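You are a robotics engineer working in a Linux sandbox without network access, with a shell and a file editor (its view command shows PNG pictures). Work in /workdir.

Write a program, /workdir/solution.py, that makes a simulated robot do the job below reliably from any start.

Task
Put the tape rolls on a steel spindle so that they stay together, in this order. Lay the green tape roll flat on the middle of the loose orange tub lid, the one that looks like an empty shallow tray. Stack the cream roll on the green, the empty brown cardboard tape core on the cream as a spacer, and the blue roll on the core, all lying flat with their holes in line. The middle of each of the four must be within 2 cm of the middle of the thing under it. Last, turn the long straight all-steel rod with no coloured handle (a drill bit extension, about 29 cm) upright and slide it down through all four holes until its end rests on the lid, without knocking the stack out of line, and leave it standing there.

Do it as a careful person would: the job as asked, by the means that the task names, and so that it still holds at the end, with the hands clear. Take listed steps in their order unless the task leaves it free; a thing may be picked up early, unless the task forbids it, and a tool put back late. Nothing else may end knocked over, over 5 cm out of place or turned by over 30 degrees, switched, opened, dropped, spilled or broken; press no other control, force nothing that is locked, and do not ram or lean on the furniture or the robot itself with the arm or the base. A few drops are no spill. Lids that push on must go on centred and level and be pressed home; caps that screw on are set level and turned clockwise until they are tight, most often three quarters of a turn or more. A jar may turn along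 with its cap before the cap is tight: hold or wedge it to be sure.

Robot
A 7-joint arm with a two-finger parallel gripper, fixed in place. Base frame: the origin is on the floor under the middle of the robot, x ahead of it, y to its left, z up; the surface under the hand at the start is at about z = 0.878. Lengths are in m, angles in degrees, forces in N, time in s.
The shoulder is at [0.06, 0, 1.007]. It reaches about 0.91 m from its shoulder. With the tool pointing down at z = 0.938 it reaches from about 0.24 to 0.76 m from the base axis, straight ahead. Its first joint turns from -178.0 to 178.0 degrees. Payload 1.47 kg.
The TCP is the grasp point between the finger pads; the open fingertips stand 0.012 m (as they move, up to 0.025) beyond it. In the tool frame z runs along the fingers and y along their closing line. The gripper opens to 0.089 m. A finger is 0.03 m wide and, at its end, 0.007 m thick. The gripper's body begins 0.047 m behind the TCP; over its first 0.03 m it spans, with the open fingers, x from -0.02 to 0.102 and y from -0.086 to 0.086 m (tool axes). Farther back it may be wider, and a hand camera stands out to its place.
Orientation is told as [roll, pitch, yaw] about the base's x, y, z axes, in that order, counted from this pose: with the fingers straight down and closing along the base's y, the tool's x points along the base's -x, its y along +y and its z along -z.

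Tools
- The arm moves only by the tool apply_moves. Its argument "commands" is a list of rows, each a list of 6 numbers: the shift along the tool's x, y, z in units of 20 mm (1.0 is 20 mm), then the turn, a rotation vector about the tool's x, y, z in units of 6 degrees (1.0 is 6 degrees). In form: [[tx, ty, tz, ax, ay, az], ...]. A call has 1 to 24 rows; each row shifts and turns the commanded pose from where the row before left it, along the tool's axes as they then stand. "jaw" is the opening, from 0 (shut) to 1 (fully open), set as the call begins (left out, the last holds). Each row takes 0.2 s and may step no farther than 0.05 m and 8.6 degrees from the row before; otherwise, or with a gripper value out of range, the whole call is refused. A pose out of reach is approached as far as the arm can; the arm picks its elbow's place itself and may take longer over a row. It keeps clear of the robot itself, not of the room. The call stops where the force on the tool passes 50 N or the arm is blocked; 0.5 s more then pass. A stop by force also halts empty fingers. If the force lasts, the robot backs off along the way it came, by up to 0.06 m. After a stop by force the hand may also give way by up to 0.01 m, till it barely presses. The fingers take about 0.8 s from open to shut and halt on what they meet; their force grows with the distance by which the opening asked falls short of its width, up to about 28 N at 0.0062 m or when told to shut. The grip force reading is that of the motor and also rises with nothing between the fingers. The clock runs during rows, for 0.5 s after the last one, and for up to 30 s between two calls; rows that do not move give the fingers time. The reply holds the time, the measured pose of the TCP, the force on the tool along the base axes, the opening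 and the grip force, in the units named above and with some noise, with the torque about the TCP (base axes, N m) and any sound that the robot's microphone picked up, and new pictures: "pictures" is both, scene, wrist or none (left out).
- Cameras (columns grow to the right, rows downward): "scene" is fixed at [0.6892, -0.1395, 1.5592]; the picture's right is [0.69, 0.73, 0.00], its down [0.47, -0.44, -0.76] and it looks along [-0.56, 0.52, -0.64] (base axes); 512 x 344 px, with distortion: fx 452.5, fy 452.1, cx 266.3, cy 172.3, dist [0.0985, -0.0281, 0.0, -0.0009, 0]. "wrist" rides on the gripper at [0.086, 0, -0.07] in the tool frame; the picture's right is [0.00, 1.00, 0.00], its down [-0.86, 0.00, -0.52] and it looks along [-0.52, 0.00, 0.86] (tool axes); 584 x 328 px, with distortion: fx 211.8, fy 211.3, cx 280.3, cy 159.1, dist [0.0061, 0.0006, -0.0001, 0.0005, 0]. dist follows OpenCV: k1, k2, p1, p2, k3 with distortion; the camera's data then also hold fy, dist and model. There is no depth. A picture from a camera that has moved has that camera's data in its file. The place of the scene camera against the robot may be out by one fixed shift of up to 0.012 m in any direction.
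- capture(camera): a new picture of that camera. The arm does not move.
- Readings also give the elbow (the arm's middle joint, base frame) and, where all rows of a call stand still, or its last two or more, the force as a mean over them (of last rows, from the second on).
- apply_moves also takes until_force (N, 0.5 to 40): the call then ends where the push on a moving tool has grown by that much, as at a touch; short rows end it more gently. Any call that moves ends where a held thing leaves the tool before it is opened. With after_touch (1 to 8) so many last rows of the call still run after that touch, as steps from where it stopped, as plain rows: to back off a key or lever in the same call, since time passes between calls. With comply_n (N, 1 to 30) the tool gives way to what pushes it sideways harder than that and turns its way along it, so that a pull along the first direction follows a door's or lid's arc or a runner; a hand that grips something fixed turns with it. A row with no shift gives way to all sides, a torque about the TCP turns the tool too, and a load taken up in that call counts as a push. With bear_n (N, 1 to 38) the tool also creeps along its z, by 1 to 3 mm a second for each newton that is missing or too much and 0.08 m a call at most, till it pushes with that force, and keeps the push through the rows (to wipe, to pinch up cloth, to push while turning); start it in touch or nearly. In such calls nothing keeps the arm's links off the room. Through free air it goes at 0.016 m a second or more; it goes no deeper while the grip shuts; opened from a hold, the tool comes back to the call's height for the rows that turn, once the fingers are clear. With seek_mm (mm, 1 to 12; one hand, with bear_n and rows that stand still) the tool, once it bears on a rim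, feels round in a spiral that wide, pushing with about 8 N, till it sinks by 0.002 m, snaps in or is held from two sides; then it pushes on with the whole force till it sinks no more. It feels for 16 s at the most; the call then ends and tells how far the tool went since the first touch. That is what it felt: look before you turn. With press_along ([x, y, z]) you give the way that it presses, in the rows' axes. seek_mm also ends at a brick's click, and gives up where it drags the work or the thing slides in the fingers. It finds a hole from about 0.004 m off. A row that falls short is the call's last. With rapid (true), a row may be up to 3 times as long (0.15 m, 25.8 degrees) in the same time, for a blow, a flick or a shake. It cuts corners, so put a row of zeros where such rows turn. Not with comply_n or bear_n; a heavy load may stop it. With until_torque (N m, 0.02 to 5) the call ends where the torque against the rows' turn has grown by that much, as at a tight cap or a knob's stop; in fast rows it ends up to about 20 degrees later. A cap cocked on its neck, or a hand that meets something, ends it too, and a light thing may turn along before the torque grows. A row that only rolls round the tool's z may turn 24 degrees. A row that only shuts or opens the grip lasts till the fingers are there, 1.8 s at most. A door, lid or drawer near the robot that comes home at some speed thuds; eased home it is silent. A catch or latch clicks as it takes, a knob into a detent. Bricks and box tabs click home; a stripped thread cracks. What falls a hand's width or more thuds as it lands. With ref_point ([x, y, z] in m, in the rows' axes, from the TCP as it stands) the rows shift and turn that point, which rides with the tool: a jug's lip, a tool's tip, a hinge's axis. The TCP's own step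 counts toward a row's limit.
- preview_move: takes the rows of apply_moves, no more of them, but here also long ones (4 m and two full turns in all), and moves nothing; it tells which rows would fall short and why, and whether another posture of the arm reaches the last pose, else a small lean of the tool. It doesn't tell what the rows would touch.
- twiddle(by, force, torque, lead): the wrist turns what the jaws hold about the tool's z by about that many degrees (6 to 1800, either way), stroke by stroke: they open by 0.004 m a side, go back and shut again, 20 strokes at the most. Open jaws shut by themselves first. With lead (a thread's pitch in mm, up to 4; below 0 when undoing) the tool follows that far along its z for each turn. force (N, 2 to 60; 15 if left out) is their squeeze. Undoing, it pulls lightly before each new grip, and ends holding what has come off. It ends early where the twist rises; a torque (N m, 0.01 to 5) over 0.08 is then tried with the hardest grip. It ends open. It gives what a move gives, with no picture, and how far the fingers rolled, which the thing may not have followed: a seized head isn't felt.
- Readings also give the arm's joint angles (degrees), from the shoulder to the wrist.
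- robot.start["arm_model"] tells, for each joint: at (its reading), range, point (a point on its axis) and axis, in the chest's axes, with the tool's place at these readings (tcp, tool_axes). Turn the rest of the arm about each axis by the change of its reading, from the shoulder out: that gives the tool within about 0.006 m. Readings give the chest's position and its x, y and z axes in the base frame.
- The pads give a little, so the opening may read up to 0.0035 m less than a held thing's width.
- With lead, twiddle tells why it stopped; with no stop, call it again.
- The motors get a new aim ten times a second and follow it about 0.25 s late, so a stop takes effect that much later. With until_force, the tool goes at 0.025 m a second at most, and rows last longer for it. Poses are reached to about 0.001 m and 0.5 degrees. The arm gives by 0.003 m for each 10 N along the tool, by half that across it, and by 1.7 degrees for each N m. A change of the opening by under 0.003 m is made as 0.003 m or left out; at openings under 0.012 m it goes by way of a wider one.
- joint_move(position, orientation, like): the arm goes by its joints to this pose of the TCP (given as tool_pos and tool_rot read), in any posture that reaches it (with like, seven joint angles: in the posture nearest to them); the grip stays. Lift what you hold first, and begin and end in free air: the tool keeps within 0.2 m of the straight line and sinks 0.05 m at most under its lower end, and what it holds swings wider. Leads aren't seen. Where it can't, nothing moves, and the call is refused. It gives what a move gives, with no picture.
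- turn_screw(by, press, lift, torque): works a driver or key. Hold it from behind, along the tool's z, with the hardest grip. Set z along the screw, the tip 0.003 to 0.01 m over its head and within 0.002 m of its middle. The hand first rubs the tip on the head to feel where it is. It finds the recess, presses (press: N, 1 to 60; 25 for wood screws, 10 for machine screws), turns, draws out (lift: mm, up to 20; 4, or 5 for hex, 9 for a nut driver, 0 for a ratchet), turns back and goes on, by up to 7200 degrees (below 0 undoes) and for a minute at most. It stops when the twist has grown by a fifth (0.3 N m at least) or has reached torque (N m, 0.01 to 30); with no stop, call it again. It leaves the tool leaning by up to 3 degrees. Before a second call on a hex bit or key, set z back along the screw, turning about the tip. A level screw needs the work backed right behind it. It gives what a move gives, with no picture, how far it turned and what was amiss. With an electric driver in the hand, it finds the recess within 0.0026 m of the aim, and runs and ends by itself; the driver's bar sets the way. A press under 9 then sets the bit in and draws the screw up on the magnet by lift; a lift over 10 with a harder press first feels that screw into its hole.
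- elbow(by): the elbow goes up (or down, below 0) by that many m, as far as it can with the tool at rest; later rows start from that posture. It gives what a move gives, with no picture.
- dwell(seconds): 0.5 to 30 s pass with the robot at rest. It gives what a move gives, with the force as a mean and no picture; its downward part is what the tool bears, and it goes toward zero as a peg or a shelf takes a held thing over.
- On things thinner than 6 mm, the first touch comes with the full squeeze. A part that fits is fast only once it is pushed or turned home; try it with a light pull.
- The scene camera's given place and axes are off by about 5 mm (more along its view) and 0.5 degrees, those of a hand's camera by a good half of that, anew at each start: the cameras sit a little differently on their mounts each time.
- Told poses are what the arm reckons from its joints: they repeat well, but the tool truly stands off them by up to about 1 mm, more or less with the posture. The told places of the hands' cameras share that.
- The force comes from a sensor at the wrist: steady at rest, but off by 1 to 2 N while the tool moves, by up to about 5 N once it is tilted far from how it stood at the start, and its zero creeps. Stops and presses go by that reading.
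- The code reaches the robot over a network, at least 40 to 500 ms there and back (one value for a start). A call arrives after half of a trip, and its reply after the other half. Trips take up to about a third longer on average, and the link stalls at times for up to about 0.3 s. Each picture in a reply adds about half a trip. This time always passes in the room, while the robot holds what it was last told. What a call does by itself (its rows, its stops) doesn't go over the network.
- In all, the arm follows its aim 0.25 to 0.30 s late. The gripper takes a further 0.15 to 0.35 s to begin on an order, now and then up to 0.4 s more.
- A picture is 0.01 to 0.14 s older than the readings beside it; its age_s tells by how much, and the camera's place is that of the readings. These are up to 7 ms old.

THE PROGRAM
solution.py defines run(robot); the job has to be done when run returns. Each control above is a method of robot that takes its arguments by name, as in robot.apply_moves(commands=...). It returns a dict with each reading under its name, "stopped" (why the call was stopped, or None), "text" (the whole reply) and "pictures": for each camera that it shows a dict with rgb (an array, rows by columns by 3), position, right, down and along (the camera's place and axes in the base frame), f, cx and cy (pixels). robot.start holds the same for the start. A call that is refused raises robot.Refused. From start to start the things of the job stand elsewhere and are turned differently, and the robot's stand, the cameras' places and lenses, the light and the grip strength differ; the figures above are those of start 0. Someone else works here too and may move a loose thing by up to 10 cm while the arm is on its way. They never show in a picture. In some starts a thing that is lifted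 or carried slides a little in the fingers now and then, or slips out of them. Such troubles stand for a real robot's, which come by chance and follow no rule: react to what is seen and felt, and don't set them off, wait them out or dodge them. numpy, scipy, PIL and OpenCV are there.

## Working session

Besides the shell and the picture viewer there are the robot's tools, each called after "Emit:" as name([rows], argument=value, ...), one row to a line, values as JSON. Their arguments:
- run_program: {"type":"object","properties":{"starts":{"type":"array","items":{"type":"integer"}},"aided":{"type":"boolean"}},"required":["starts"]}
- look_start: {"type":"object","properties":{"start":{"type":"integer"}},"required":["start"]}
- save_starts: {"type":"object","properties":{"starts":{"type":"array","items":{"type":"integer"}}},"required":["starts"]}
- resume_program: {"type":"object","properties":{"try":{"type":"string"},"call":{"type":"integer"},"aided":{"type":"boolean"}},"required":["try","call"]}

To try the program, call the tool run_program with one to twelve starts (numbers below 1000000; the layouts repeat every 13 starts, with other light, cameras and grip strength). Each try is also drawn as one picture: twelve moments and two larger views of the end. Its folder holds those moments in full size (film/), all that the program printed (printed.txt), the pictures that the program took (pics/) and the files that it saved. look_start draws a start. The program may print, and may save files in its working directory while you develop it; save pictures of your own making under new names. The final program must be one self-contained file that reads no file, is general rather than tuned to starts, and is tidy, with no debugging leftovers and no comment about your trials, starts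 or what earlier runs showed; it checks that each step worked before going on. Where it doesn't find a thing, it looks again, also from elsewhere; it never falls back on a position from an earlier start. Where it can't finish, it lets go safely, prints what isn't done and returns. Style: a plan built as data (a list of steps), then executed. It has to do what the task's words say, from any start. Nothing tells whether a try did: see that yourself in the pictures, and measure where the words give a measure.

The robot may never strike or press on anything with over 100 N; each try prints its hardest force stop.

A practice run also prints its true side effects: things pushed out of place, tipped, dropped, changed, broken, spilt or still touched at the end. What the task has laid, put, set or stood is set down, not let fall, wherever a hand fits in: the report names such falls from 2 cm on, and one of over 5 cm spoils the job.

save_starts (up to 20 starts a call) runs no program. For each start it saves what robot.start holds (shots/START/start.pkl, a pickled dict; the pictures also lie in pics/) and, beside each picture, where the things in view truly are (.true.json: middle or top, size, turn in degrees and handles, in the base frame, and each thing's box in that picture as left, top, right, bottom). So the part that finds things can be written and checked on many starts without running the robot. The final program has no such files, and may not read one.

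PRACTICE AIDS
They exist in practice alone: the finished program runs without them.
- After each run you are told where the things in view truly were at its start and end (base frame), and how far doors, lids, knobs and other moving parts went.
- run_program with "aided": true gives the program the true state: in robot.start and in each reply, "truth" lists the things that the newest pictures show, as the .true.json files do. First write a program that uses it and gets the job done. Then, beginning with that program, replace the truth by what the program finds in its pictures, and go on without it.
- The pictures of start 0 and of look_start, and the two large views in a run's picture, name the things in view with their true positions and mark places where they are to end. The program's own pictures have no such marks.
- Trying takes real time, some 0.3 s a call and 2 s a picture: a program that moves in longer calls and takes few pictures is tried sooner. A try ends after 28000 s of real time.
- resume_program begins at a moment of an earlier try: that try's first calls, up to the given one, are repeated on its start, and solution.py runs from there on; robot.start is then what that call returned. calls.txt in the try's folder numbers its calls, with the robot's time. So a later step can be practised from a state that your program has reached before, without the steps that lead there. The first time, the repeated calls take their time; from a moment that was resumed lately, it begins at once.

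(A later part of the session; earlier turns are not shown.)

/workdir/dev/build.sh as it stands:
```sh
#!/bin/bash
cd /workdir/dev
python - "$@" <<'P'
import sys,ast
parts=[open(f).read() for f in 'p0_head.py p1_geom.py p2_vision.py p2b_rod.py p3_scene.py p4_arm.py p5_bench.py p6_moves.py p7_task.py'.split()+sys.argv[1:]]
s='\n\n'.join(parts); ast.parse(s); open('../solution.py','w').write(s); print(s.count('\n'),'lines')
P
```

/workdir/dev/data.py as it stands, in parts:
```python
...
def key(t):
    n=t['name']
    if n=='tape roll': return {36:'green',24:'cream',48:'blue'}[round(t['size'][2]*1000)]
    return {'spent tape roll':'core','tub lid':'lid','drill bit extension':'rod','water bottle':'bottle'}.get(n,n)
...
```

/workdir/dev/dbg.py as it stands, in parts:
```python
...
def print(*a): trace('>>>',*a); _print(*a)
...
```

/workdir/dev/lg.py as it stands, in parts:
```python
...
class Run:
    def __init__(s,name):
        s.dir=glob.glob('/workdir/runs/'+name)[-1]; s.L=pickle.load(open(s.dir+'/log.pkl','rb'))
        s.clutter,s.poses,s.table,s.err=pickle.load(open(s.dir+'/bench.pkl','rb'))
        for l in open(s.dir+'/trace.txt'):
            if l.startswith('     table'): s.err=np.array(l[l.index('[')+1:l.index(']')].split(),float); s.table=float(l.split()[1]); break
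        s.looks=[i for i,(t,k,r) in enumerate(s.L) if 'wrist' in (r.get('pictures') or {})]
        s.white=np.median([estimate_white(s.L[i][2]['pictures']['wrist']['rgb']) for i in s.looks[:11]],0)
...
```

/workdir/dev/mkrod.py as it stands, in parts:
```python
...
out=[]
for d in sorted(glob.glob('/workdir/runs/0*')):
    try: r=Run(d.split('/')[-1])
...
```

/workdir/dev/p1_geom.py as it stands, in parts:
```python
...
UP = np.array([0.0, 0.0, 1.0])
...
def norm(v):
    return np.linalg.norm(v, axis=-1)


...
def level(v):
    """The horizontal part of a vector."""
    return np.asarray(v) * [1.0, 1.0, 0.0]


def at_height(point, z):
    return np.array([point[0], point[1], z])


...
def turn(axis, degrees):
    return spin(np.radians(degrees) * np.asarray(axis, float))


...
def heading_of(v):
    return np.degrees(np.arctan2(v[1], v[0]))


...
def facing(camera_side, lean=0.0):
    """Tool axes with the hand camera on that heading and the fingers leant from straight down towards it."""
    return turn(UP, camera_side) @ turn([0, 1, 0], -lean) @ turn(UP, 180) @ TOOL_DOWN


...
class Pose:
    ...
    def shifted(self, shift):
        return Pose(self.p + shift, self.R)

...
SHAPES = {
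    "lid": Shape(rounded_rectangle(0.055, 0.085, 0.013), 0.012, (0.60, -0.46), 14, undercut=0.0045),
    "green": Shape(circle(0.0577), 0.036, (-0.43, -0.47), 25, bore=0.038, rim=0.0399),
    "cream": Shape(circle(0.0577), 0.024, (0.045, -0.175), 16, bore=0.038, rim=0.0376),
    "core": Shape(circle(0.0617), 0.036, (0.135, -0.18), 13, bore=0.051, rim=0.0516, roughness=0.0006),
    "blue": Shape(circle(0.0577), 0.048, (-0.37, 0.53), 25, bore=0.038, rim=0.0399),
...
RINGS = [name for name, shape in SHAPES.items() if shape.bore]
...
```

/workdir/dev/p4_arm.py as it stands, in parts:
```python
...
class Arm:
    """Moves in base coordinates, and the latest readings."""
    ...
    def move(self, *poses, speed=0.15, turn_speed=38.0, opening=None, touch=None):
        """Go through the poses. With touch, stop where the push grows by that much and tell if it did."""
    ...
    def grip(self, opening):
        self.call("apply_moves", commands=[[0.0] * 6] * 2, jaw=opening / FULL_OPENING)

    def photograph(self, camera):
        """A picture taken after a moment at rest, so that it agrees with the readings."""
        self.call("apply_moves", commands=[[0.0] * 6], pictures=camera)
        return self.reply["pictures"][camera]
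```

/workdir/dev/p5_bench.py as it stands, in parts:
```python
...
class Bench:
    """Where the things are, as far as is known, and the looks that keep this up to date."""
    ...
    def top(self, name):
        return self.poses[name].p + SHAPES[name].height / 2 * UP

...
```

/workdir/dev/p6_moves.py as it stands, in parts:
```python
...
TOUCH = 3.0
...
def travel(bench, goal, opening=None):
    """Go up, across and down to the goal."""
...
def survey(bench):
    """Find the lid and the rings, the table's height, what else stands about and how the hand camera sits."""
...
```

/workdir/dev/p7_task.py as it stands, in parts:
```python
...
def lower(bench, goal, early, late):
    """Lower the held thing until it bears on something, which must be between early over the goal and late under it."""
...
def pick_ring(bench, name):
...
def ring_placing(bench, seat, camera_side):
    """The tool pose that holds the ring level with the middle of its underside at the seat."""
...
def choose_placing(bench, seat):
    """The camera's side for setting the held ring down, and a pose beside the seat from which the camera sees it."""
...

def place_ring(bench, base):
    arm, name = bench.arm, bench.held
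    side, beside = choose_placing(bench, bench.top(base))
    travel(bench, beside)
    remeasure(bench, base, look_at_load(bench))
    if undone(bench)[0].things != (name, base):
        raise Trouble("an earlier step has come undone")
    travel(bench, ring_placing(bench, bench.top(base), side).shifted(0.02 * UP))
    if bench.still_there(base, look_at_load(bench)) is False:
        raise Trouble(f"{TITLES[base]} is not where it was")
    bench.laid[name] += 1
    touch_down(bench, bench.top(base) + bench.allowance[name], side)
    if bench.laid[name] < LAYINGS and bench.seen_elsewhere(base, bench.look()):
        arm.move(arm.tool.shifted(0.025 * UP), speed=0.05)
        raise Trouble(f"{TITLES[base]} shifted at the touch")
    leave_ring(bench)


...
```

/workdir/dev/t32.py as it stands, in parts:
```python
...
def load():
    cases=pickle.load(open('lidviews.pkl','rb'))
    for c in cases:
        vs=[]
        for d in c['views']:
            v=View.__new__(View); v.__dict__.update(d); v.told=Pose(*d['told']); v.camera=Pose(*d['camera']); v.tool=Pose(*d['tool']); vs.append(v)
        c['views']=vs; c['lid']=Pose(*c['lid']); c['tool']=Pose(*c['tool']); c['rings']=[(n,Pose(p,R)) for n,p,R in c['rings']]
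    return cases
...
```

View /workdir/v/a.png

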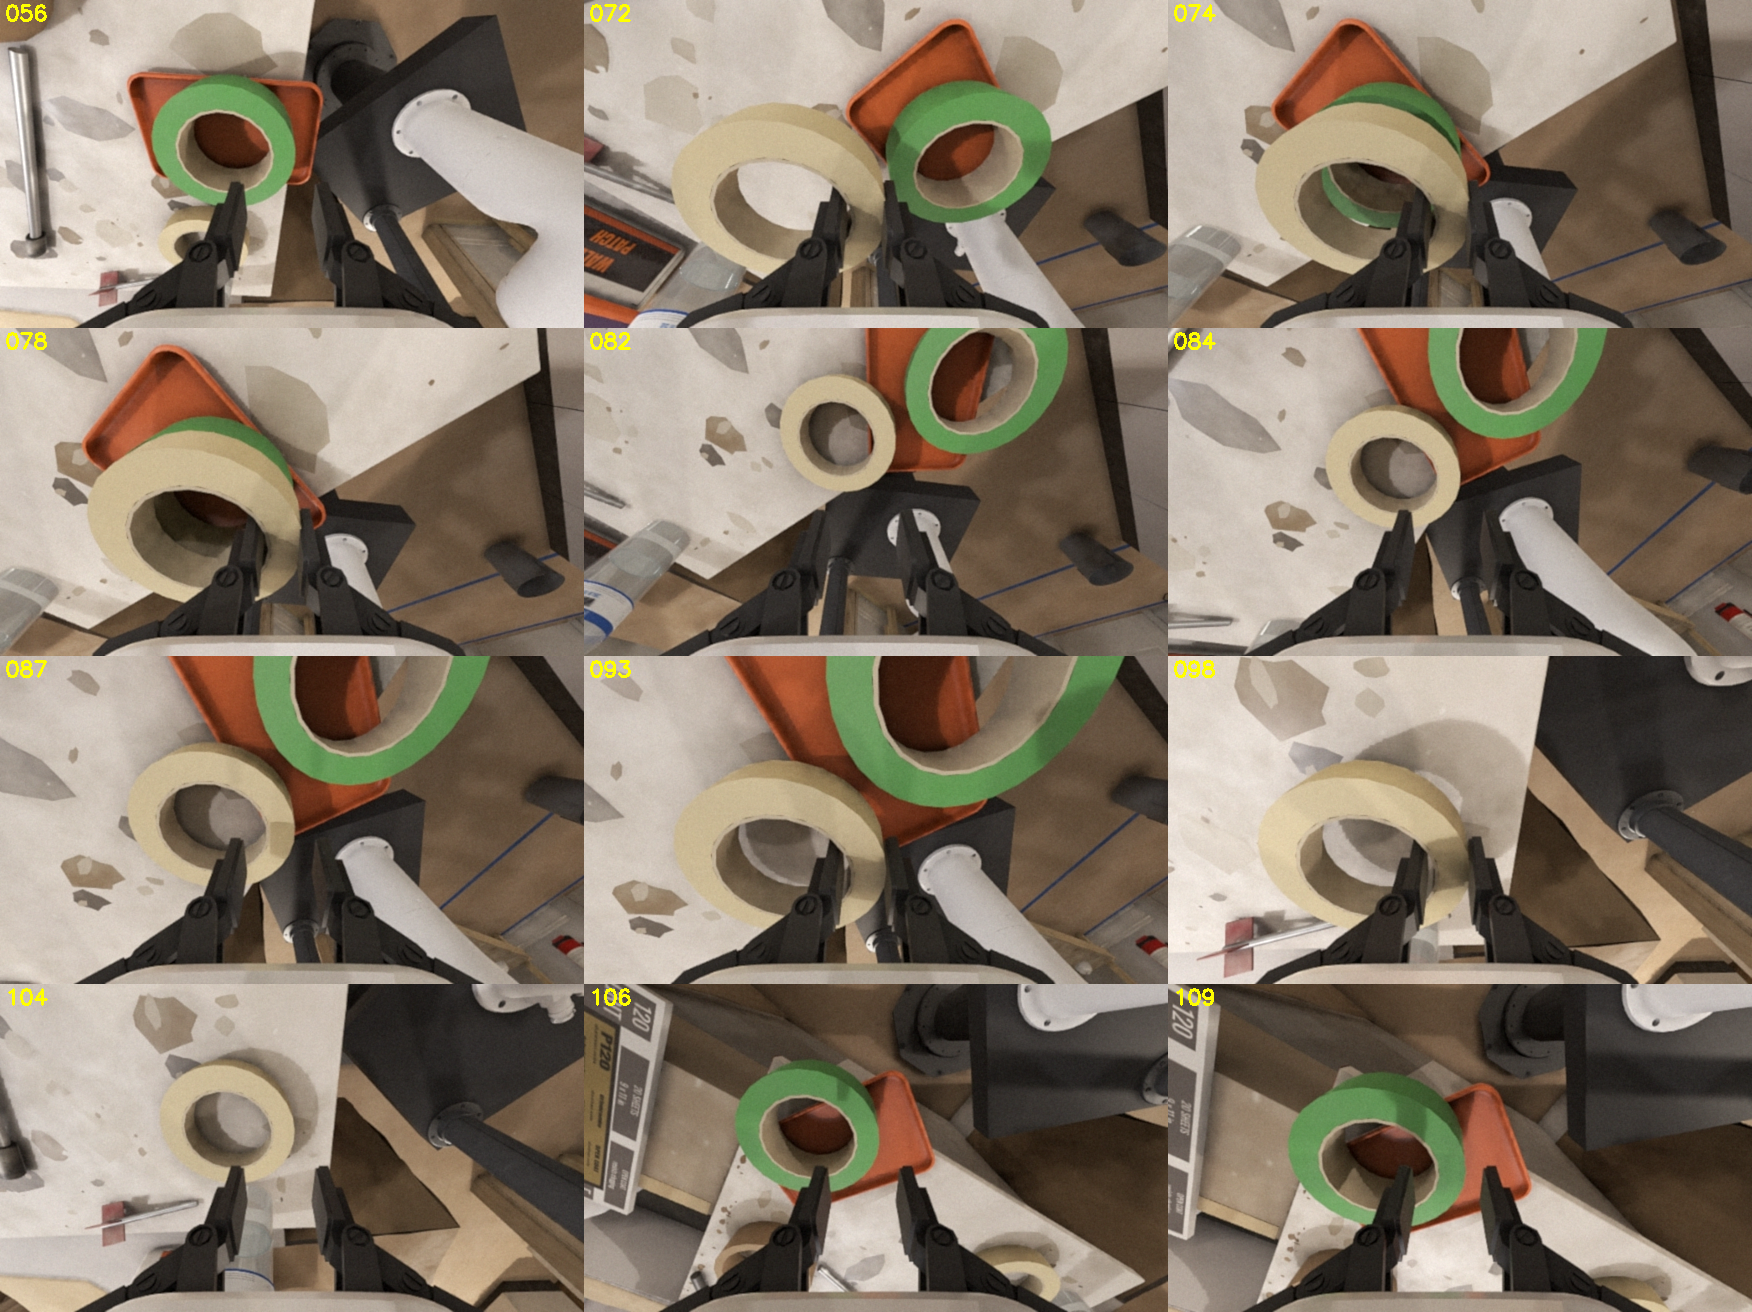

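```bash
cd /workdir/dev && sed -n '/^class Arm/,$p' p4_arm.py && cat > /workdir/solution.py <<'E'
def show(tag, r):
    print(tag, r['clock'], r['tool_pos'], r['tool_rot'], 'F', r['wrist_force'], 'T', r['wrist_torque'], 'w', r['width'], r['grasp_force'], r['stopped'])
    print('   text:', [l for l in r['text'].split('\n') if any(k in l.lower() for k in ('sound', 'thud', 'heard', 'click'))])
    for t in r.get('truth') or []:
        if t['name'] in ('tape roll', 'tub lid'): print('    ', t['name'], t['size'][2], t['centre'], t.get('yaw'), t.get('tilt'))
def run(robot):
    show('start', robot.start)
    show('pic', robot.apply_moves(commands=[[0]*6], pictures='both'))
E
```

```text
class Arm:
    """Moves in base coordinates, and the latest readings."""

    def __init__(self, robot):
        self.robot, self.reply = robot, robot.start
        self.model = Kinematics(robot.start)

    @property
    def tool(self):
        R = Rotation.from_euler("xyz", self.reply["tool_rot"], degrees=True).as_matrix() @ TOOL_DOWN
        return Pose(np.array(self.reply["tool_pos"], float), R)

    @property
    def opening(self):
        return max(self.reply["width"], 0.0)

    @property
    def twisted(self):
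        return abs(self.reply["joint angles"][2]) > 75

    def call(self, control, **arguments):
        try:
            self.reply = getattr(self.robot, control)(**arguments)
        except self.robot.Refused as refusal:
            raise Trouble(f"{control} was refused: {refusal}") from refusal
        return self.reply["stopped"]

    def rows(self, poses, speed, turn_speed):
        """Rows along straight lines through the poses, starting and ending gently."""
        path = [self.tool, *poses]
        turns = Rotation.from_matrix([pose.R for pose in path])
        places = np.array([pose.p for pose in path])
        legs = np.maximum(norm(np.diff(places, axis=0)) / speed,
                          np.degrees((turns[1:] * turns[:-1].inv()).magnitude()) / turn_speed)
        clock = np.r_[0, np.cumsum(legs + 1e-6)]
        steps = np.ones(int(np.ceil(clock[-1] / 0.2)) + 1)
        steps[[0, -1]] = 0.5
        times = np.minimum(clock[-1] * np.cumsum(steps) / steps.sum(), clock[-1])
        rows, here = [], path[0]
        for time, R in zip(times, Slerp(clock, turns)(times).as_matrix()):
            there = Pose(np.array([np.interp(time, clock, column) for column in places.T]), R)
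            step, here = here.inverse() @ there, there
            rows.append([*(step.p / 0.02), *(np.degrees(Rotation.from_matrix(step.R).as_rotvec()) / 6)])
        return np.round(rows, 5).tolist()

    def move(self, *poses, speed=0.15, turn_speed=38.0, opening=None, touch=None):
        """Go through the poses. With touch, stop where the push grows by that much and tell if it did."""
        options = {} if opening is None else {"jaw": opening / FULL_OPENING}
        if touch:
            options["until_force"] = touch
        rows = self.rows(poses, speed, turn_speed)
        for first in range(0, len(rows), 24):
            stopped = self.call("apply_moves", commands=rows[first:first + 24], **options)
            if stopped and touch and "force" in stopped:
                return True
            if stopped:
                raise Trouble(f"the move ended early: {stopped}")
        if norm(self.tool.p - poses[-1].p) > 0.006 or norm((self.tool.R - poses[-1].R).ravel()) > 0.06:
            raise Trouble("the arm fell short of its goal")
        return False

    def swing_to(self, pose):
        """Go by the joints, through free air, into an easy posture."""
        joints = self.model.solve(pose)
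        if joints is None:
            raise OutOfReach("a pose is out of reach")
        angles = Rotation.from_matrix(pose.R @ TOOL_DOWN).as_euler("xyz", degrees=True)
        stopped = self.call("joint_move", position=pose.p.tolist(), orientation=angles.tolist(), like=joints.tolist())
        if stopped:
            raise Trouble(f"the move ended early: {stopped}")

    def keep_elbow_up(self):
        if self.reply["elbow"][2] < self.model.points[0, 2] + 0.1:
            self.call("elbow", by=0.2)

    def grip(self, opening):
        self.call("apply_moves", commands=[[0.0] * 6] * 2, jaw=opening / FULL_OPENING)

    def photograph(self, camera):
        """A picture taken after a moment at rest, so that it agrees with the readings."""
        self.call("apply_moves", commands=[[0.0] * 6], pictures=camera)
        return self.reply["pictures"][camera]
```

Emit:
resume_program(try="026_start2012", call=61, aided=true)

```text
start 2012: the program ran to its end; ended at 123 s after 1 calls; force stops 0; side effects: tub lid was pushed out of place; tape roll doesn't lie flat; tape roll doesn't lie flat; picture: runs/027_start2012/film.png
truly, at the start (base frame, m): tape roll middle [0.431, 0.134, 0.916], turned 45.0 degrees; tub lid middle [0.307, 0.204, 0.903], turned -44.0 degrees; tape roll middle [0.219, 0.346, 0.909], turned 45.0 degrees; spent tape roll middle [0.525, 0.242, 0.916], turned 45.0 degrees; tape roll middle [0.594, 0.396, 0.922], turned 45.0 degrees; drill bit extension middle [0.415, 0.413, 0.904], turned 22.0 degrees; water bottle cap middle [0.14, 0.423, 1.095], turned 65.0 degrees; water bottle middle [0.14, 0.423, 0.992], turned 65.0 degrees; half sandpaper sheet middle [0.081, 0.605, 0.975], its own corners [[0.082, 0.498,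 0.975], [0.185, 0.633, 0.975], [0.081, 0.712, 0.976], [-0.022, 0.576, 0.975]], 100% lying open; small mixing paddle middle [0.225, 0.507, 0.909], turned -39.0 degrees; patch compound tub middle [0.089, 0.612, 0.926], turned 49.0 degrees
truly, at the end (base frame, m): tape roll middle [0.394, 0.069, 0.926], turned -2.0 degrees; tub lid middle [0.38, 0.104, 0.904], turned -81.0 degrees; tape roll middle [0.327, 0.182, 0.917], turned 28.0 degrees; spent tape roll middle [0.525, 0.242, 0.916], turned 45.0 degrees; tape roll middle [0.594, 0.396, 0.922], turned 45.0 degrees; drill bit extension middle [0.415, 0.413, 0.904], turned 22.0 degrees; water bottle middle [0.14, 0.423, 0.992], turned 65.0 degrees; spare cabinet panel middle [0.504, 0.469, 0.888], turned 44.0 degrees; small mixing paddle middle [0.225, 0.507, 0.909], turned -39.0 degrees; nail set middle [0.675, 0.301, 0.905], turned -17.0 degrees; sandpaper pack middle [0.677, -0.041, 0.882], turned 43.0 degrees
start 122.1 [0.3116, 0.154, 0.9761] [-0.1, 0.2, -172.8] F [-0.1, 0.1, 0.1] T [0.0, -0.01, 0.01] w 0.0414 0.1 None
   text: []
     tape roll 0.036 [0.394, 0.069, 0.926] -2.0 7
     tub lid 0.012 [0.38, 0.104, 0.904] -81.0 0
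     tape roll 0.024 [0.327, 0.182, 0.917] 28.0 8
     tape roll 0.048 [0.594, 0.396, 0.922] 45.0 0
pic 123.1 [0.3116, 0.154, 0.9761] [0.0, 0.2, -172.8] F [0.0, 0.0, 0.0] T [0.01, 0.01, 0.01] w 0.0414 0.2 None
   text: []
     tape roll 0.036 [0.394, 0.069, 0.926] -2.0 7
     tub lid 0.012 [0.38, 0.104, 0.904] -81.0 0
     tape roll 0.024 [0.327, 0.182, 0.917] 28.0 8
     tape roll 0.048 [0.594, 0.396, 0.922] 45.0 0
```

```bash
cd /workdir/dev && cat > e7_head.py <<'E'
def show(tag, r):
    print(tag, r['clock'], r['tool_pos'], r['tool_rot'], 'F', r['wrist_force'], 'T', r['wrist_torque'], 'w', r['width'], r['grasp_force'], r['stopped'] or '', [l for l in r['text'].split('\n') if any(k in l.lower() for k in ('sound', 'thud', 'heard', 'click'))] or '')
    print('     ', '; '.join('%s %s %s %s' % (t['size'][2], t['centre'], t.get('yaw'), t.get('tilt')) for t in r.get('truth') or [] if t['name'] in ('tape roll', 'tub lid') and t['size'][2] < 0.04))
E
cat e7_head.py - > /workdir/solution.py <<'E'
def run(robot):
    show('start', robot.start)
    for k in range(3): show('still', robot.apply_moves(commands=[[0]*6]*2, pictures='scene'))
    for w in (0.025, 0.029, 0.033, 0.037, 0.041):
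        show('open %s' % w, robot.apply_moves(commands=[[0]*6]*2, jaw=w/0.089, pictures='scene'))
E
```

```text
(no output)
```

Emit:
resume_program(try="026_start2012", call=60, aided=true)

```text
start 2012: the program ran to its end; ended at 133 s after 8 calls; force stops 0; side effects: tub lid was pushed out of place; tape roll doesn't lie flat; tape roll doesn't lie flat; picture: runs/028_start2012/film.png
truly, at the start (base frame, m): tape roll middle [0.431, 0.134, 0.916], turned 45.0 degrees; tub lid middle [0.307, 0.204, 0.903], turned -44.0 degrees; tape roll middle [0.219, 0.346, 0.909], turned 45.0 degrees; spent tape roll middle [0.525, 0.242, 0.916], turned 45.0 degrees; tape roll middle [0.594, 0.396, 0.922], turned 45.0 degrees; drill bit extension middle [0.415, 0.413, 0.904], turned 22.0 degrees; water bottle cap middle [0.14, 0.423, 1.095], turned 65.0 degrees; water bottle middle [0.14, 0.423, 0.992], turned 65.0 degrees; half sandpaper sheet middle [0.081, 0.605, 0.975], its own corners [[0.082, 0.498, 0.975], [0.185, 0.633, 0.975], [0.081, 0.712, 0.976], [-0.022, 0.576, 0.975]], 100% lying open; small mixing paddle middle [0.225, 0.507, 0.909], turned -39.0 degrees; patch compound tub middle [0.089, 0.612, 0.926], turned 49.0 degrees
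truly, at the end (base frame, m): tape roll middle [0.402, 0.059, 0.927], turned -13.0 degrees; tub lid middle [0.387, 0.103, 0.904], turned -81.0 degrees; tape roll middle [0.324, 0.182, 0.917], turned 31.0 degrees; spent tape roll middle [0.525, 0.242, 0.916], turned 45.0 degrees; tape roll middle [0.594, 0.396, 0.922], turned 45.0 degrees; drill bit extension middle [0.415, 0.413, 0.904], turned 22.0 degrees; water bottle middle [0.14, 0.423, 0.992], turned 65.0 degrees; spare cabinet panel middle [0.504, 0.469, 0.888], turned 44.0 degrees; small mixing paddle middle [0.225, 0.507, 0.909], turned -39.0 degrees; nail set middle [0.675, 0.301, 0.905], turned -17.0 degrees; sandpaper pack middle [0.677, -0.041, 0.882], turned 43.0 degrees
start 120.1 [0.3116, 0.154, 0.9761] [0.0, 0.2, -172.8] F [0.2, -0.5, 0.3] T [-0.04, -0.02, -0.01] w 0.0217 21.5  
      0.036 [0.305, 0.201, 0.927] 69.0 0; 0.012 [0.307, 0.204, 0.903] -44.0 0; 0.024 [0.307, 0.198, 0.957] 23.0 0
still 121.4 [0.3116, 0.154, 0.9761] [0.0, 0.2, -172.8] F [0.0, -0.3, 0.4] T [-0.06, -0.07, -0.01] w 0.0217 21.7  
      0.036 [0.305, 0.201, 0.927] 69.0 0; 0.012 [0.307, 0.204, 0.903] -44.0 0; 0.024 [0.307, 0.198, 0.957] 23.0 0
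still 122.7 [0.3116, 0.154, 0.9761] [0.0, 0.2, -172.8] F [0.3, -0.4, 0.1] T [-0.05, -0.01, -0.01] w 0.0217 21.7  
      0.036 [0.305, 0.201, 0.927] 69.0 0; 0.012 [0.307, 0.204, 0.903] -44.0 0; 0.024 [0.307, 0.198, 0.957] 23.0 0
still 124.1 [0.3116, 0.154, 0.9761] [0.0, 0.2, -172.8] F [-0.2, -0.1, 0.3] T [-0.1, -0.07, -0.01] w 0.0217 21.8  
      0.036 [0.305, 0.201, 0.927] 69.0 0; 0.012 [0.307, 0.204, 0.903] -44.0 0; 0.024 [0.307, 0.198, 0.957] 23.0 0
open 0.025 125.6 [0.3116, 0.154, 0.9761] [0.0, 0.2, -172.8] F [0.0, 0.1, -0.3] T [0.0, -0.01, 0.0] w 0.0247 0.0  
      0.036 [0.402, 0.059, 0.927] -13.0 8; 0.012 [0.387, 0.103, 0.904] -81.0 0; 0.024 [0.324, 0.182, 0.917] 31.0 8
open 0.029 127.2 [0.3116, 0.154, 0.9761] [-0.1, 0.2, -172.8] F [0.0, -0.3, -0.1] T [0.05, 0.01, 0.0] w 0.0289 0.0  
      0.036 [0.402, 0.059, 0.927] -13.0 8; 0.012 [0.387, 0.103, 0.904] -81.0 0; 0.024 [0.324, 0.182, 0.917] 31.0 8
open 0.033 129.1 [0.3116, 0.154, 0.9761] [-0.1, 0.2, -172.8] F [0.1, 0.0, -0.4] T [0.0, 0.01, 0.0] w 0.0327 0.0  
      0.036 [0.402, 0.059, 0.927] -13.0 8; 0.012 [0.387, 0.103, 0.904] -81.0 0; 0.024 [0.324, 0.182, 0.917] 31.0 8
open 0.037 130.6 [0.3116, 0.154, 0.9761] [-0.1, 0.2, -172.8] F [-0.3, 0.1, -0.3] T [0.0, -0.04, 0.0] w 0.0369 0.1  
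      0.036 [0.402, 0.059, 0.927] -13.0 8; 0.012 [0.387, 0.103, 0.904] -81.0 0; 0.024 [0.324, 0.182, 0.917] 31.0 8
open 0.041 132.4 [0.3116, 0.154, 0.9761] [-0.1, 0.2, -172.8] F [-0.2, 0.4, -0.3] T [-0.04, -0.02, 0.0] w 0.0407 0.1  
      0.036 [0.402, 0.059, 0.927] -13.0 8; 0.012 [0.387, 0.103, 0.904] -81.0 0; 0.024 [0.324, 0.182, 0.917] 31.0 8
```

```bash
cd /workdir/dev && cat e7_head.py - > /workdir/solution.py <<'E'
def run(robot):
    show('start', robot.start)
    show('lift 1', robot.apply_moves(commands=[[0,0,-0.05,0,0,0],[0]*6], pictures='scene'))
    show('open', robot.apply_moves(commands=[[0]*6]*2, jaw=0.0417/0.089, pictures='scene'))
    show('still', robot.apply_moves(commands=[[0]*6]*6, pictures='scene'))
E
```

```text
(no output)
```

Emit:
resume_program(try="026_start2012", call=60, aided=true)

```text
start 2012: the program ran to its end; ended at 126 s after 3 calls; force stops 0; side effects: none; picture: runs/029_start2012/film.png
truly, at the start (base frame, m): tape roll middle [0.431, 0.134, 0.916], turned 45.0 degrees; tub lid middle [0.307, 0.204, 0.903], turned -44.0 degrees; tape roll middle [0.219, 0.346, 0.909], turned 45.0 degrees; spent tape roll middle [0.525, 0.242, 0.916], turned 45.0 degrees; tape roll middle [0.594, 0.396, 0.922], turned 45.0 degrees; drill bit extension middle [0.415, 0.413, 0.904], turned 22.0 degrees; water bottle cap middle [0.14, 0.423, 1.095], turned 65.0 degrees; water bottle middle [0.14, 0.423, 0.992], turned 65.0 degrees; half sandpaper sheet middle [0.081, 0.605, 0.975], its own corners [[0.082, 0.498, 0.975], [0.185, 0.633, 0.975], [0.081, 0.712, 0.976], [-0.022, 0.576, 0.975]], 100% lying open; small mixing paddle middle [0.225, 0.507, 0.909], turned -39.0 degrees; patch compound tub middle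 [0.089, 0.612, 0.926], turned 49.0 degrees
truly, at the end (base frame, m): tape roll middle [0.305, 0.201, 0.927], turned 69.0 degrees; tub lid middle [0.307, 0.204, 0.903], turned -44.0 degrees; tape roll middle [0.307, 0.198, 0.957], turned 23.0 degrees; spent tape roll middle [0.525, 0.242, 0.916], turned 45.0 degrees; tape roll middle [0.594, 0.396, 0.922], turned 45.0 degrees; drill bit extension middle [0.415, 0.413, 0.904], turned 22.0 degrees; water bottle middle [0.14, 0.423, 0.992], turned 65.0 degrees; spare cabinet panel middle [0.504, 0.469, 0.888], turned 44.0 degrees; small mixing paddle middle [0.225, 0.507, 0.909], turned -39.0 degrees; nail set middle [0.675, 0.3, 0.905], turned -17.0 degrees; sandpaper pack middle [0.677, -0.041, 0.882], turned 43.0 degrees
start 120.1 [0.3116, 0.154, 0.9761] [0.0, 0.2, -172.8] F [0.2, -0.5, 0.3] T [-0.04, -0.02, -0.01] w 0.0217 21.5  
      0.036 [0.305, 0.201, 0.927] 69.0 0; 0.012 [0.307, 0.204, 0.903] -44.0 0; 0.024 [0.307, 0.198, 0.957] 23.0 0
lift 1 121.4 [0.3117, 0.1538, 0.977] [-0.1, 0.1, -172.8] F [-0.1, 0.1, -0.9] T [-0.06, -0.02, 0.01] w 0.0217 21.3  
      0.036 [0.305, 0.201, 0.927] 69.0 0; 0.012 [0.307, 0.204, 0.903] -44.0 0; 0.024 [0.307, 0.198, 0.958] 23.0 0
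open 123.3 [0.3117, 0.1538, 0.977] [-0.1, 0.1, -172.8] F [0.1, 0.3, 0.2] T [-0.03, 0.01, 0.0] w 0.0414 0.1  
      0.036 [0.305, 0.201, 0.927] 69.0 0; 0.012 [0.307, 0.204, 0.903] -44.0 0; 0.024 [0.307, 0.198, 0.957] 23.0 0
still 125.5 [0.3117, 0.1538, 0.977] [-0.1, 0.1, -172.8] F [-0.1, 0.3, -0.3] T [-0.04, -0.02, -0.01] w 0.0414 0.0  
      0.036 [0.305, 0.201, 0.927] 69.0 0; 0.012 [0.307, 0.204, 0.903] -44.0 0; 0.024 [0.307, 0.198, 0.957] 23.0 0
```

```bash
cd /workdir/dev && cat > t39.py <<'E'
from lg import *
BASE=dict(green='lid',cream='green',core='cream',blue='core')
rows=[]
for d in sorted(glob.glob('/workdir/runs/0*')):
    try: L=pickle.load(open(d+'/log.pkl','rb'))
    except Exception: continue
    T={}; hist=[]
    for t,k,r in L:
        T=dict(T)
        for x in r.get('truth') or []: T[key(x)]=x
        hist.append(T)
    for i,(t,k,r) in enumerate(L):
        if not(t.endswith('lower') and 'place_ring' in t) or i+3>=len(L) or L[i+1][0].endswith('lower'): continue
        A=hist[i-1]
        if not all(n in A for n in SHAPES): continue
        tool=np.array(r['tool_pos'])
        name=max((n for n in RINGS if norm(level(np.array(A[n]['centre'])-tool))<0.075),key=lambda n:A[n]['centre'][2],default=None)
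        if not name: continue
        base=BASE[name]; j=i+1
        while j+1<len(L) and j<i+4 and 'place_ring' in L[j+1][0]: j+=1
        under=[n for n in SHAPES if list(SHAPES).index(n)<list(SHAPES).index(name)]
        mv=lambda X,Y: max(norm(level(np.array(X[n]['centre'])-Y[n]['centre'])) for n in under)*1000
        rows.append((d.split('/')[-1],name,round(mv(hist[i],A),1),round(mv(hist[j],hist[i]),1),(A[name]['yaw']-A[base]['yaw'])%45,r['wrist_force'][2]))
print(len(rows),Counter(r[1] for r in rows))
for r in rows:
    if max(r[2],r[3])>4: print(r)
E
python t39.py
```

```text
261 Counter({'green': 82, 'cream': 61, 'core': 61, 'blue': 57})
('010_start9', 'core', np.float64(12.6), np.float64(0.0), 0.0, -0.1)
('015_start30', 'core', np.float64(30.1), np.float64(0.0), 31.0, -0.3)
('018_start38', 'core', np.float64(4.2), np.float64(1.0), 25.0, 1.0)
```

```bash
cd /workdir/dev && cat > e8.py <<'E'
import numpy as np
def things(r):
    return {t['size'][2]: t for t in r['truth'] if t['name'] in ('tape roll', 'tub lid')}
def run(robot):
    rng = np.random.default_rng(SEED); r = robot.start; Z = [0.0] * 6
    from scipy.spatial.transform import Rotation
    D = np.diag([-1.0, 1, -1]); p0 = np.array(r['tool_pos']); R0 = Rotation.from_euler('xyz', r['tool_rot'], degrees=True).as_matrix() @ D
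    def to(r, p, R, n=1, **kw):
        Rn = Rotation.from_euler('xyz', r['tool_rot'], degrees=True).as_matrix() @ D
        row = [*(Rn.T @ (p - r['tool_pos']) / 0.02 / n), *(np.degrees(Rotation.from_matrix(Rn.T @ R).as_rotvec()) / 6 / n)]
        return robot.apply_moves(commands=[[float(x) for x in row]] * n, **kw)
    def moved(a, b): return max(np.linalg.norm(np.array(things(a)[k]['centre']) - things(b)[k]['centre']) for k in (0.036, 0.012))
    yaws = []
    for k in range(CYCLES):
        before = r; T = things(r)
        r = to(r, np.array(r['tool_pos']) + [0, 0, 0.004], R0)
        T = things(r); c = np.array(T[0.024]['centre']); want = np.array(T[0.036]['centre']) + [0.002, -0.003, 0] + rng.normal(0, 0.001, 3)
        spin = Rotation.from_euler('z', (T[0.036]['yaw'] - REL - T[0.024]['yaw']) + rng.normal(0, 0.7), degrees=True).as_matrix()
        R0 = spin @ R0
        p = want + spin @ (np.array(r['tool_pos']) - c); p[2] = r['tool_pos'][2]
        r = to(r, p, R0, 4)
        r = to(r, p - [0, 0, 0.011], R0, 11, until_force=3.0); touch = r
        if LIFT: r = to(r, np.array(r['tool_pos']) + [0, 0, LIFT], R0)
        r = robot.apply_moves(commands=[Z] * 2, jaw=0.03 / 0.089)
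        yaws.append(things(r)[0.036]['yaw'] - things(r)[0.024]['yaw'])
        if moved(before, r) > 0.003:
            print('cycle', k, 'at touch %.3f at release %.3f' % (moved(before, touch), moved(touch, r)), 'rel yaw', yaws[-2:])
            if moved(before, r) > 0.012 or things(r)[0.036]['tilt'] > 2: break
        r = to(r, np.array([*r['tool_pos'][:2], p0[2]]), R0)
        r = robot.apply_moves(commands=[Z] * 2, jaw=0.0)
    print('cycles', k + 1, 'rel yaw', np.mean(yaws).round(1), np.std(yaws).round(1), 'green tilt', things(r)[0.036]['tilt'])
E
(echo "SEED, CYCLES, REL, LIFT = 1, 100, 46, 0.0"; cat e8.py) > /workdir/solution.py
```

```text
(no output)
```

Emit:
resume_program(try="026_start2012", call=60, aided=true)

```text
start 2012: the program ran to its end; ended at 146 s after 16 calls; force stops 0; side effects: tub lid was pushed out of place; picture: runs/030_start2012/film.png
truly, at the start (base frame, m): tape roll middle [0.431, 0.134, 0.916], turned 45.0 degrees; tub lid middle [0.307, 0.204, 0.903], turned -44.0 degrees; tape roll middle [0.219, 0.346, 0.909], turned 45.0 degrees; spent tape roll middle [0.525, 0.242, 0.916], turned 45.0 degrees; tape roll middle [0.594, 0.396, 0.922], turned 45.0 degrees; drill bit extension middle [0.415, 0.413, 0.904], turned 22.0 degrees; water bottle cap middle [0.14, 0.423, 1.095], turned 65.0 degrees; water bottle middle [0.14, 0.423, 0.992], turned 65.0 degrees; half sandpaper sheet middle [0.081, 0.605, 0.975], its own corners [[0.082, 0.498, 0.975], [0.185, 0.633, 0.975], [0.081, 0.712, 0.976], [-0.022, 0.576, 0.975]], 100% lying open; small mixing paddle middle [0.225, 0.507, 0.909], turned -39.0 degrees; patch compound tub middle [0.089, 0.612, 0.926], turned 49.0 degrees
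truly, at the end (base frame, m): tape roll middle [0.364, 0.17, 0.924], turned 87.0 degrees; tub lid middle [0.36, 0.177, 0.904], turned -31.0 degrees; tape roll middle [0.368, 0.173, 0.954], turned 41.0 degrees; spent tape roll middle [0.525, 0.242, 0.916], turned 45.0 degrees; tape roll middle [0.594, 0.396, 0.922], turned 45.0 degrees; drill bit extension middle [0.415, 0.413, 0.904], turned 22.0 degrees; nail set middle [0.675, 0.301, 0.905], turned -17.0 degrees; sandpaper pack middle [0.677, -0.041, 0.882], turned 43.0 degrees; spare cabinet panel middle [0.504, 0.469, 0.888], turned 44.0 degrees; water bottle middle [0.14, 0.423, 0.992], turned 65.0 degrees; hose swivel middle [0.718, 0.364, 0.913], turned 25.0 degrees; small mixing paddle middle [0.225, 0.507, 0.909], turned -39.0 degrees
cycle 2 at touch 0.021 at release 0.001 rel yaw [46.0, 46.0]
cycles 3 rel yaw 43.3 3.8 green tilt 5
```

```bash
cd /workdir/dev && cat > e8.py <<'E'
import numpy as np
from scipy.spatial.transform import Rotation
def things(r):
    return {t['size'][2]: t for t in r['truth'] if t['name'] in ('tape roll', 'tub lid')}
def moved(a, b): return max(np.linalg.norm(np.array(things(a)[k]['centre']) - things(b)[k]['centre']) for k in (0.036, 0.012))
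def run(robot):
    rng = np.random.default_rng(SEED); Z = [0.0] * 6; S = dict(r=robot.start, k=0, bad=False)
    D = np.diag([-1.0, 1, -1])
    def tool(): return np.array(S['r']['tool_pos']), Rotation.from_euler('xyz', S['r']['tool_rot'], degrees=True).as_matrix() @ D
    def call(tag, **kw):
        r = robot.apply_moves(**kw); m = moved(S['r'], r); T = things(S['r']); S['r'] = r
        if m > 0.0035:
            print('cycle', S['k'], tag, 'moved %.3f' % m, 'rel yaw', T[0.036]['yaw'] - T[0.024]['yaw'], 'F', r['wrist_force'])
            S['bad'] = m > 0.015 or things(r)[0.036]['tilt'] > 2
    def to(tag, p, R, n=1, **kw):
        p1, Rn = tool()
        row = [*(Rn.T @ (p - p1) / 0.02 / n), *(np.degrees(Rotation.from_matrix(Rn.T @ R).as_rotvec()) / 6 / n)]
        call(tag, commands=[[float(x) for x in row]] * n, **kw)
    p0, R0 = tool(); done = {}
    for REL in RELS:
        for S['k'] in range(CYCLES):
            to('lift', tool()[0] + [0, 0, 0.004], R0)
            for _ in range(2 if S['k'] == 0 else 1):
                T = things(S['r']); c = np.array(T[0.024]['centre']); want = np.array(T[0.036]['centre']) + [0.002, -0.003, 0] + rng.normal(0, 0.001, 3)
                spin = Rotation.from_euler('z', (T[0.036]['yaw'] - REL - T[0.024]['yaw']) + rng.normal(0, 0.7), degrees=True).as_matrix()
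                R0 = spin @ R0; p = want + spin @ (tool()[0] - c); p[2] = tool()[0][2]
                to('align', p, R0, 6 if S['k'] == 0 else 1)
            to('touch', p - [0, 0, 0.011], R0, 11, until_force=3.0)
            if LIFT: to('ease', tool()[0] + [0, 0, LIFT], R0)
            call('open', commands=[Z] * 2, jaw=0.03 / 0.089)
            if S['bad']: break
            to('level', np.array([*tool()[0][:2], p0[2]]), R0)
            call('shut', commands=[Z] * 2, jaw=0.0)
            if S['bad']: break
        print('REL', REL, 'cycles', S['k'] + 1, 'green tilt', things(S['r'])[0.036]['tilt'])
        if S['bad']: break
E
(echo "SEED, CYCLES, RELS, LIFT = 1, 25, (57, 68, 35, 50, 46), 0.0"; cat e8.py) > /workdir/solution.py
```

```text
(no output)
```

Emit:
resume_program(try="026_start2012", call=60, aided=true)

```text
start 2012: the program ran to its end; ended at 473 s after 240 calls; force stops 0; side effects: none; picture: runs/031_start2012/film.png
truly, at the start (base frame, m): tape roll middle [0.431, 0.134, 0.916], turned 45.0 degrees; tub lid middle [0.307, 0.204, 0.903], turned -44.0 degrees; tape roll middle [0.219, 0.346, 0.909], turned 45.0 degrees; spent tape roll middle [0.525, 0.242, 0.916], turned 45.0 degrees; tape roll middle [0.594, 0.396, 0.922], turned 45.0 degrees; drill bit extension middle [0.415, 0.413, 0.904], turned 22.0 degrees; water bottle cap middle [0.14, 0.423, 1.095], turned 65.0 degrees; water bottle middle [0.14, 0.423, 0.992], turned 65.0 degrees; half sandpaper sheet middle [0.081, 0.605, 0.975], its own corners [[0.082, 0.498, 0.975], [0.185, 0.633, 0.975], [0.081, 0.712, 0.976], [-0.022, 0.576, 0.975]], 100% lying open; small mixing paddle middle [0.225, 0.507, 0.909], turned -39.0 degrees; patch compound tub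 middle [0.089, 0.612, 0.926], turned 49.0 degrees
truly, at the end (base frame, m): tape roll middle [0.312, 0.208, 0.923], turned 70.0 degrees; tub lid middle [0.313, 0.21, 0.903], turned -43.0 degrees; tape roll middle [0.315, 0.206, 0.954], turned 4.0 degrees; spent tape roll middle [0.525, 0.243, 0.916], turned 45.0 degrees; tape roll middle [0.594, 0.398, 0.922], turned 45.0 degrees; drill bit extension middle [0.415, 0.414, 0.904], turned 22.0 degrees; water bottle middle [0.14, 0.424, 0.992], turned 65.0 degrees; small mixing paddle middle [0.225, 0.508, 0.909], turned -39.0 degrees; spare cabinet panel middle [0.504, 0.469, 0.888], turned 44.0 degrees; nail set middle [0.675, 0.301, 0.905], turned -17.0 degrees; sandpaper pack middle [0.677, -0.041, 0.882], turned 43.0 degrees
REL 57 cycles 25 green tilt 0
cycle 14 touch moved 0.004 rel yaw 67.0 F [-0.3, -0.1, 0.9]
REL 68 cycles 15 green tilt 5
```

```bash
cd /workdir/dev && (echo "SEED, CYCLES, RELS, LIFT = 2, 8, (50, 41, 48, 43, 45, 47, 46), 0.001"; cat e8.py) > /workdir/solution.py; cat >> t39.py <<'E'
for n in RINGS[1:]:
    y=np.array([r[4] for r in rows if r[1]==n]); print(n,sorted(y.astype(int).tolist()))
E
python t39.py | tail -3
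```

```text
cream [0, 0, 0, 0, 1, 1, 2, 3, 3, 3, 4, 4, 5, 5, 7, 7, 8, 8, 8, 9, 9, 10, 10, 11, 11, 12, 13, 13, 14, 14, 14, 14, 15, 16, 16, 18, 18, 19, 22, 22, 22, 23, 23, 24, 26, 28, 29, 31, 32, 32, 32, 35, 38, 39, 42, 42, 43, 43, 43, 44, 44]
core [0, 0, 1, 2, 5, 6, 8, 9, 11, 13, 13, 14, 14, 15, 15, 22, 22, 23, 23, 23, 24, 24, 25, 26, 26, 26, 27, 28, 28, 30, 30, 30, 30, 31, 31, 31, 32, 32, 33, 33, 34, 34, 35, 35, 35, 36, 36, 36, 36, 37, 37, 39, 39, 39, 40, 40, 41, 41, 43, 43, 44]
blue [0, 0, 0, 0, 0, 0, 1, 1, 1, 1, 2, 2, 2, 3, 3, 3, 4, 4, 4, 5, 6, 7, 8, 9, 11, 11, 16, 20, 20, 21, 21, 21, 22, 22, 26, 26, 26, 27, 27, 27, 27, 31, 33, 33, 34, 34, 35, 36, 39, 39, 39, 40, 42, 42, 43, 44, 44]
```

Emit:
resume_program(try="026_start2012", call=60, aided=true)

```text
start 2012: the program ran to its end; ended at 169 s after 34 calls; force stops 0; side effects: none; picture: runs/032_start2012/film.png
truly, at the start (base frame, m): tape roll middle [0.431, 0.134, 0.916], turned 45.0 degrees; tub lid middle [0.307, 0.204, 0.903], turned -44.0 degrees; tape roll middle [0.219, 0.346, 0.909], turned 45.0 degrees; spent tape roll middle [0.525, 0.242, 0.916], turned 45.0 degrees; tape roll middle [0.594, 0.396, 0.922], turned 45.0 degrees; drill bit extension middle [0.415, 0.413, 0.904], turned 22.0 degrees; water bottle cap middle [0.14, 0.423, 1.095], turned 65.0 degrees; water bottle middle [0.14, 0.423, 0.992], turned 65.0 degrees; half sandpaper sheet middle [0.081, 0.605, 0.975], its own corners [[0.082, 0.498, 0.975], [0.185, 0.633, 0.975], [0.081, 0.712, 0.976], [-0.022, 0.576, 0.975]], 100% lying open; small mixing paddle middle [0.225, 0.507, 0.909], turned -39.0 degrees; patch compound tub middle [0.089, 0.612, 0.926], turned 49.0 degrees
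truly, at the end (base frame, m): tape roll middle [0.304, 0.205, 0.923], turned 68.0 degrees; tub lid middle [0.307, 0.205, 0.903], turned -44.0 degrees; tape roll middle [0.308, 0.201, 0.953], turned 17.0 degrees; spent tape roll middle [0.525, 0.242, 0.916], turned 45.0 degrees; tape roll middle [0.594, 0.396, 0.922], turned 45.0 degrees; drill bit extension middle [0.415, 0.413, 0.904], turned 22.0 degrees; water bottle middle [0.14, 0.423, 0.992], turned 65.0 degrees; small mixing paddle middle [0.225, 0.507, 0.909], turned -39.0 degrees; spare cabinet panel middle [0.504, 0.469, 0.888], turned 44.0 degrees; nail set middle [0.675, 0.301, 0.905], turned -17.0 degrees; sandpaper pack middle [0.677, -0.041, 0.882], turned 43.0 degrees
cycle 4 touch moved 0.004 rel yaw 49.0 F [0.2, 0.0, -1.3]
REL 50 cycles 5 green tilt 4
```

```bash
cd /workdir/dev && sed -i "s/ or things(r)\[0.036\]\['tilt'\] > 2//" e8.py && (echo "SEED, CYCLES, RELS, LIFT = 3, 10, (46, 45, 44, 47), 0.001"; cat e8.py) > /workdir/solution.py
```

```text
(no output)
```

Emit:
resume_program(try="026_start2012", call=60, aided=true)

```text
start 2012: the program ran to its end; ended at 133 s after 8 calls; force stops 0; side effects: tape roll is still touched; picture: runs/033_start2012/film.png
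truly, at the start (base frame, m): tape roll middle [0.431, 0.134, 0.916], turned 45.0 degrees; tub lid middle [0.307, 0.204, 0.903], turned -44.0 degrees; tape roll middle [0.219, 0.346, 0.909], turned 45.0 degrees; spent tape roll middle [0.525, 0.242, 0.916], turned 45.0 degrees; tape roll middle [0.594, 0.396, 0.922], turned 45.0 degrees; drill bit extension middle [0.415, 0.413, 0.904], turned 22.0 degrees; water bottle cap middle [0.14, 0.423, 1.095], turned 65.0 degrees; water bottle middle [0.14, 0.423, 0.992], turned 65.0 degrees; half sandpaper sheet middle [0.081, 0.605, 0.975], its own corners [[0.082, 0.498, 0.975], [0.185, 0.633, 0.975], [0.081, 0.712, 0.976], [-0.022, 0.576, 0.975]], 100% lying open; small mixing paddle middle [0.225, 0.507, 0.909], turned -39.0 degrees; patch compound tub middle [0.089, 0.612, 0.926], turned 49.0 degrees
truly, at the end (base frame, m): tape roll middle [0.303, 0.154, 0.924], turned 54.0 degrees; tub lid middle [0.306, 0.163, 0.903], turned -55.0 degrees; tape roll middle [0.307, 0.197, 0.959], turned 30.0 degrees; spent tape roll middle [0.525, 0.242, 0.916], turned 45.0 degrees; tape roll middle [0.594, 0.396, 0.922], turned 45.0 degrees; drill bit extension middle [0.415, 0.413, 0.904], turned 22.0 degrees; water bottle middle [0.14, 0.423, 0.992], turned 65.0 degrees; spare cabinet panel middle [0.504, 0.469, 0.888], turned 44.0 degrees; small mixing paddle middle [0.225, 0.507, 0.909], turned -39.0 degrees; nail set middle [0.675, 0.3, 0.905], turned -17.0 degrees; sandpaper pack middle [0.677, -0.041, 0.882], turned 43.0 degrees
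cycle 0 shut moved 0.047 rel yaw 45.0 F [-0.1, 0.3, -0.5]
REL 46 cycles 1 green tilt 5
```

```bash
cd /workdir/dev && cat > x4.py <<'E'
def run(robot):
    bench = Bench(arm := Arm(robot)); survey(bench); pick_ring(bench, "cream")
    side, _ = choose_placing(bench, bench.top("green"))
    travel(bench, ring_placing(bench, bench.top("green"), side).shifted(0.02 * UP)); arm.photograph("wrist")
    rng = np.random.default_rng(int(bench.table * 1e6)); count = Counter()
    def T(h): return [t for t in arm.reply["truth"] if t["name"] == "tape roll" and abs(t["size"][2] - h) < 1e-3][0]
    class Over(Exception): pass
    def phase(tag, f):
        g, rel = np.array(T(0.036)["centre"]), (T(0.036)["yaw"] - T(0.024)["yaw"] + 22) % 45 - 22
        off = (np.array(T(0.024)["centre"]) - g)[:2] * 1000
        f(); count[tag] += 1; m = norm(np.array(T(0.036)["centre"]) - g)
        if m > 0.0035:
            print("EVENT", tag, round(m * 1000), "rel", rel, "off", off.round(), "yaw", T(0.036)["yaw"])
            if m > 0.03 or tag[0] != "t": raise Over
    rest = None
    try:
        for k in range(90):
            way = k % 3 if rest else 0
            arm.move(arm.tool.shifted(0.004 * UP * bool(k)), speed=0.03)
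            c, g = np.array(T(0.024)["centre"]), np.array(T(0.036)["centre"])
            S = turn(UP, (T(0.036)["yaw"] - T(0.024)["yaw"] + 22.5) % 45 - 22.5 + rng.normal(0, 0.6))
            p = at_height(g + rng.normal(0, 0.002, 3) + S @ (arm.tool.p - c), arm.tool.p[2])
            arm.move(Pose(p, S @ facing(heading_of(arm.tool.R[:, 0]))), speed=0.05)
            if way < 2:
                phase("touch", lambda: (arm.move(arm.tool.shifted(-(0.011 if k else 0.03) * UP), speed=0.005, touch=TOUCH), arm.call("apply_moves", commands=[[0.0] * 6])))
                rest = arm.tool.p[2]
            if way: arm.move(Pose(at_height(arm.tool.p, rest + 0.0012 * way), arm.tool.R), speed=0.02)
            phase("open%d" % way, lambda: arm.grip(0.032))
            if way: arm.move(Pose(at_height(arm.tool.p, rest), arm.tool.R), speed=0.02)
            phase("shut", lambda: arm.grip(0.0))
    except (Over, Trouble, IndexError) as e:
        print("over", repr(e))
    print(dict(count))
E
./build.sh x4.py
```

```text
1744 lines
```

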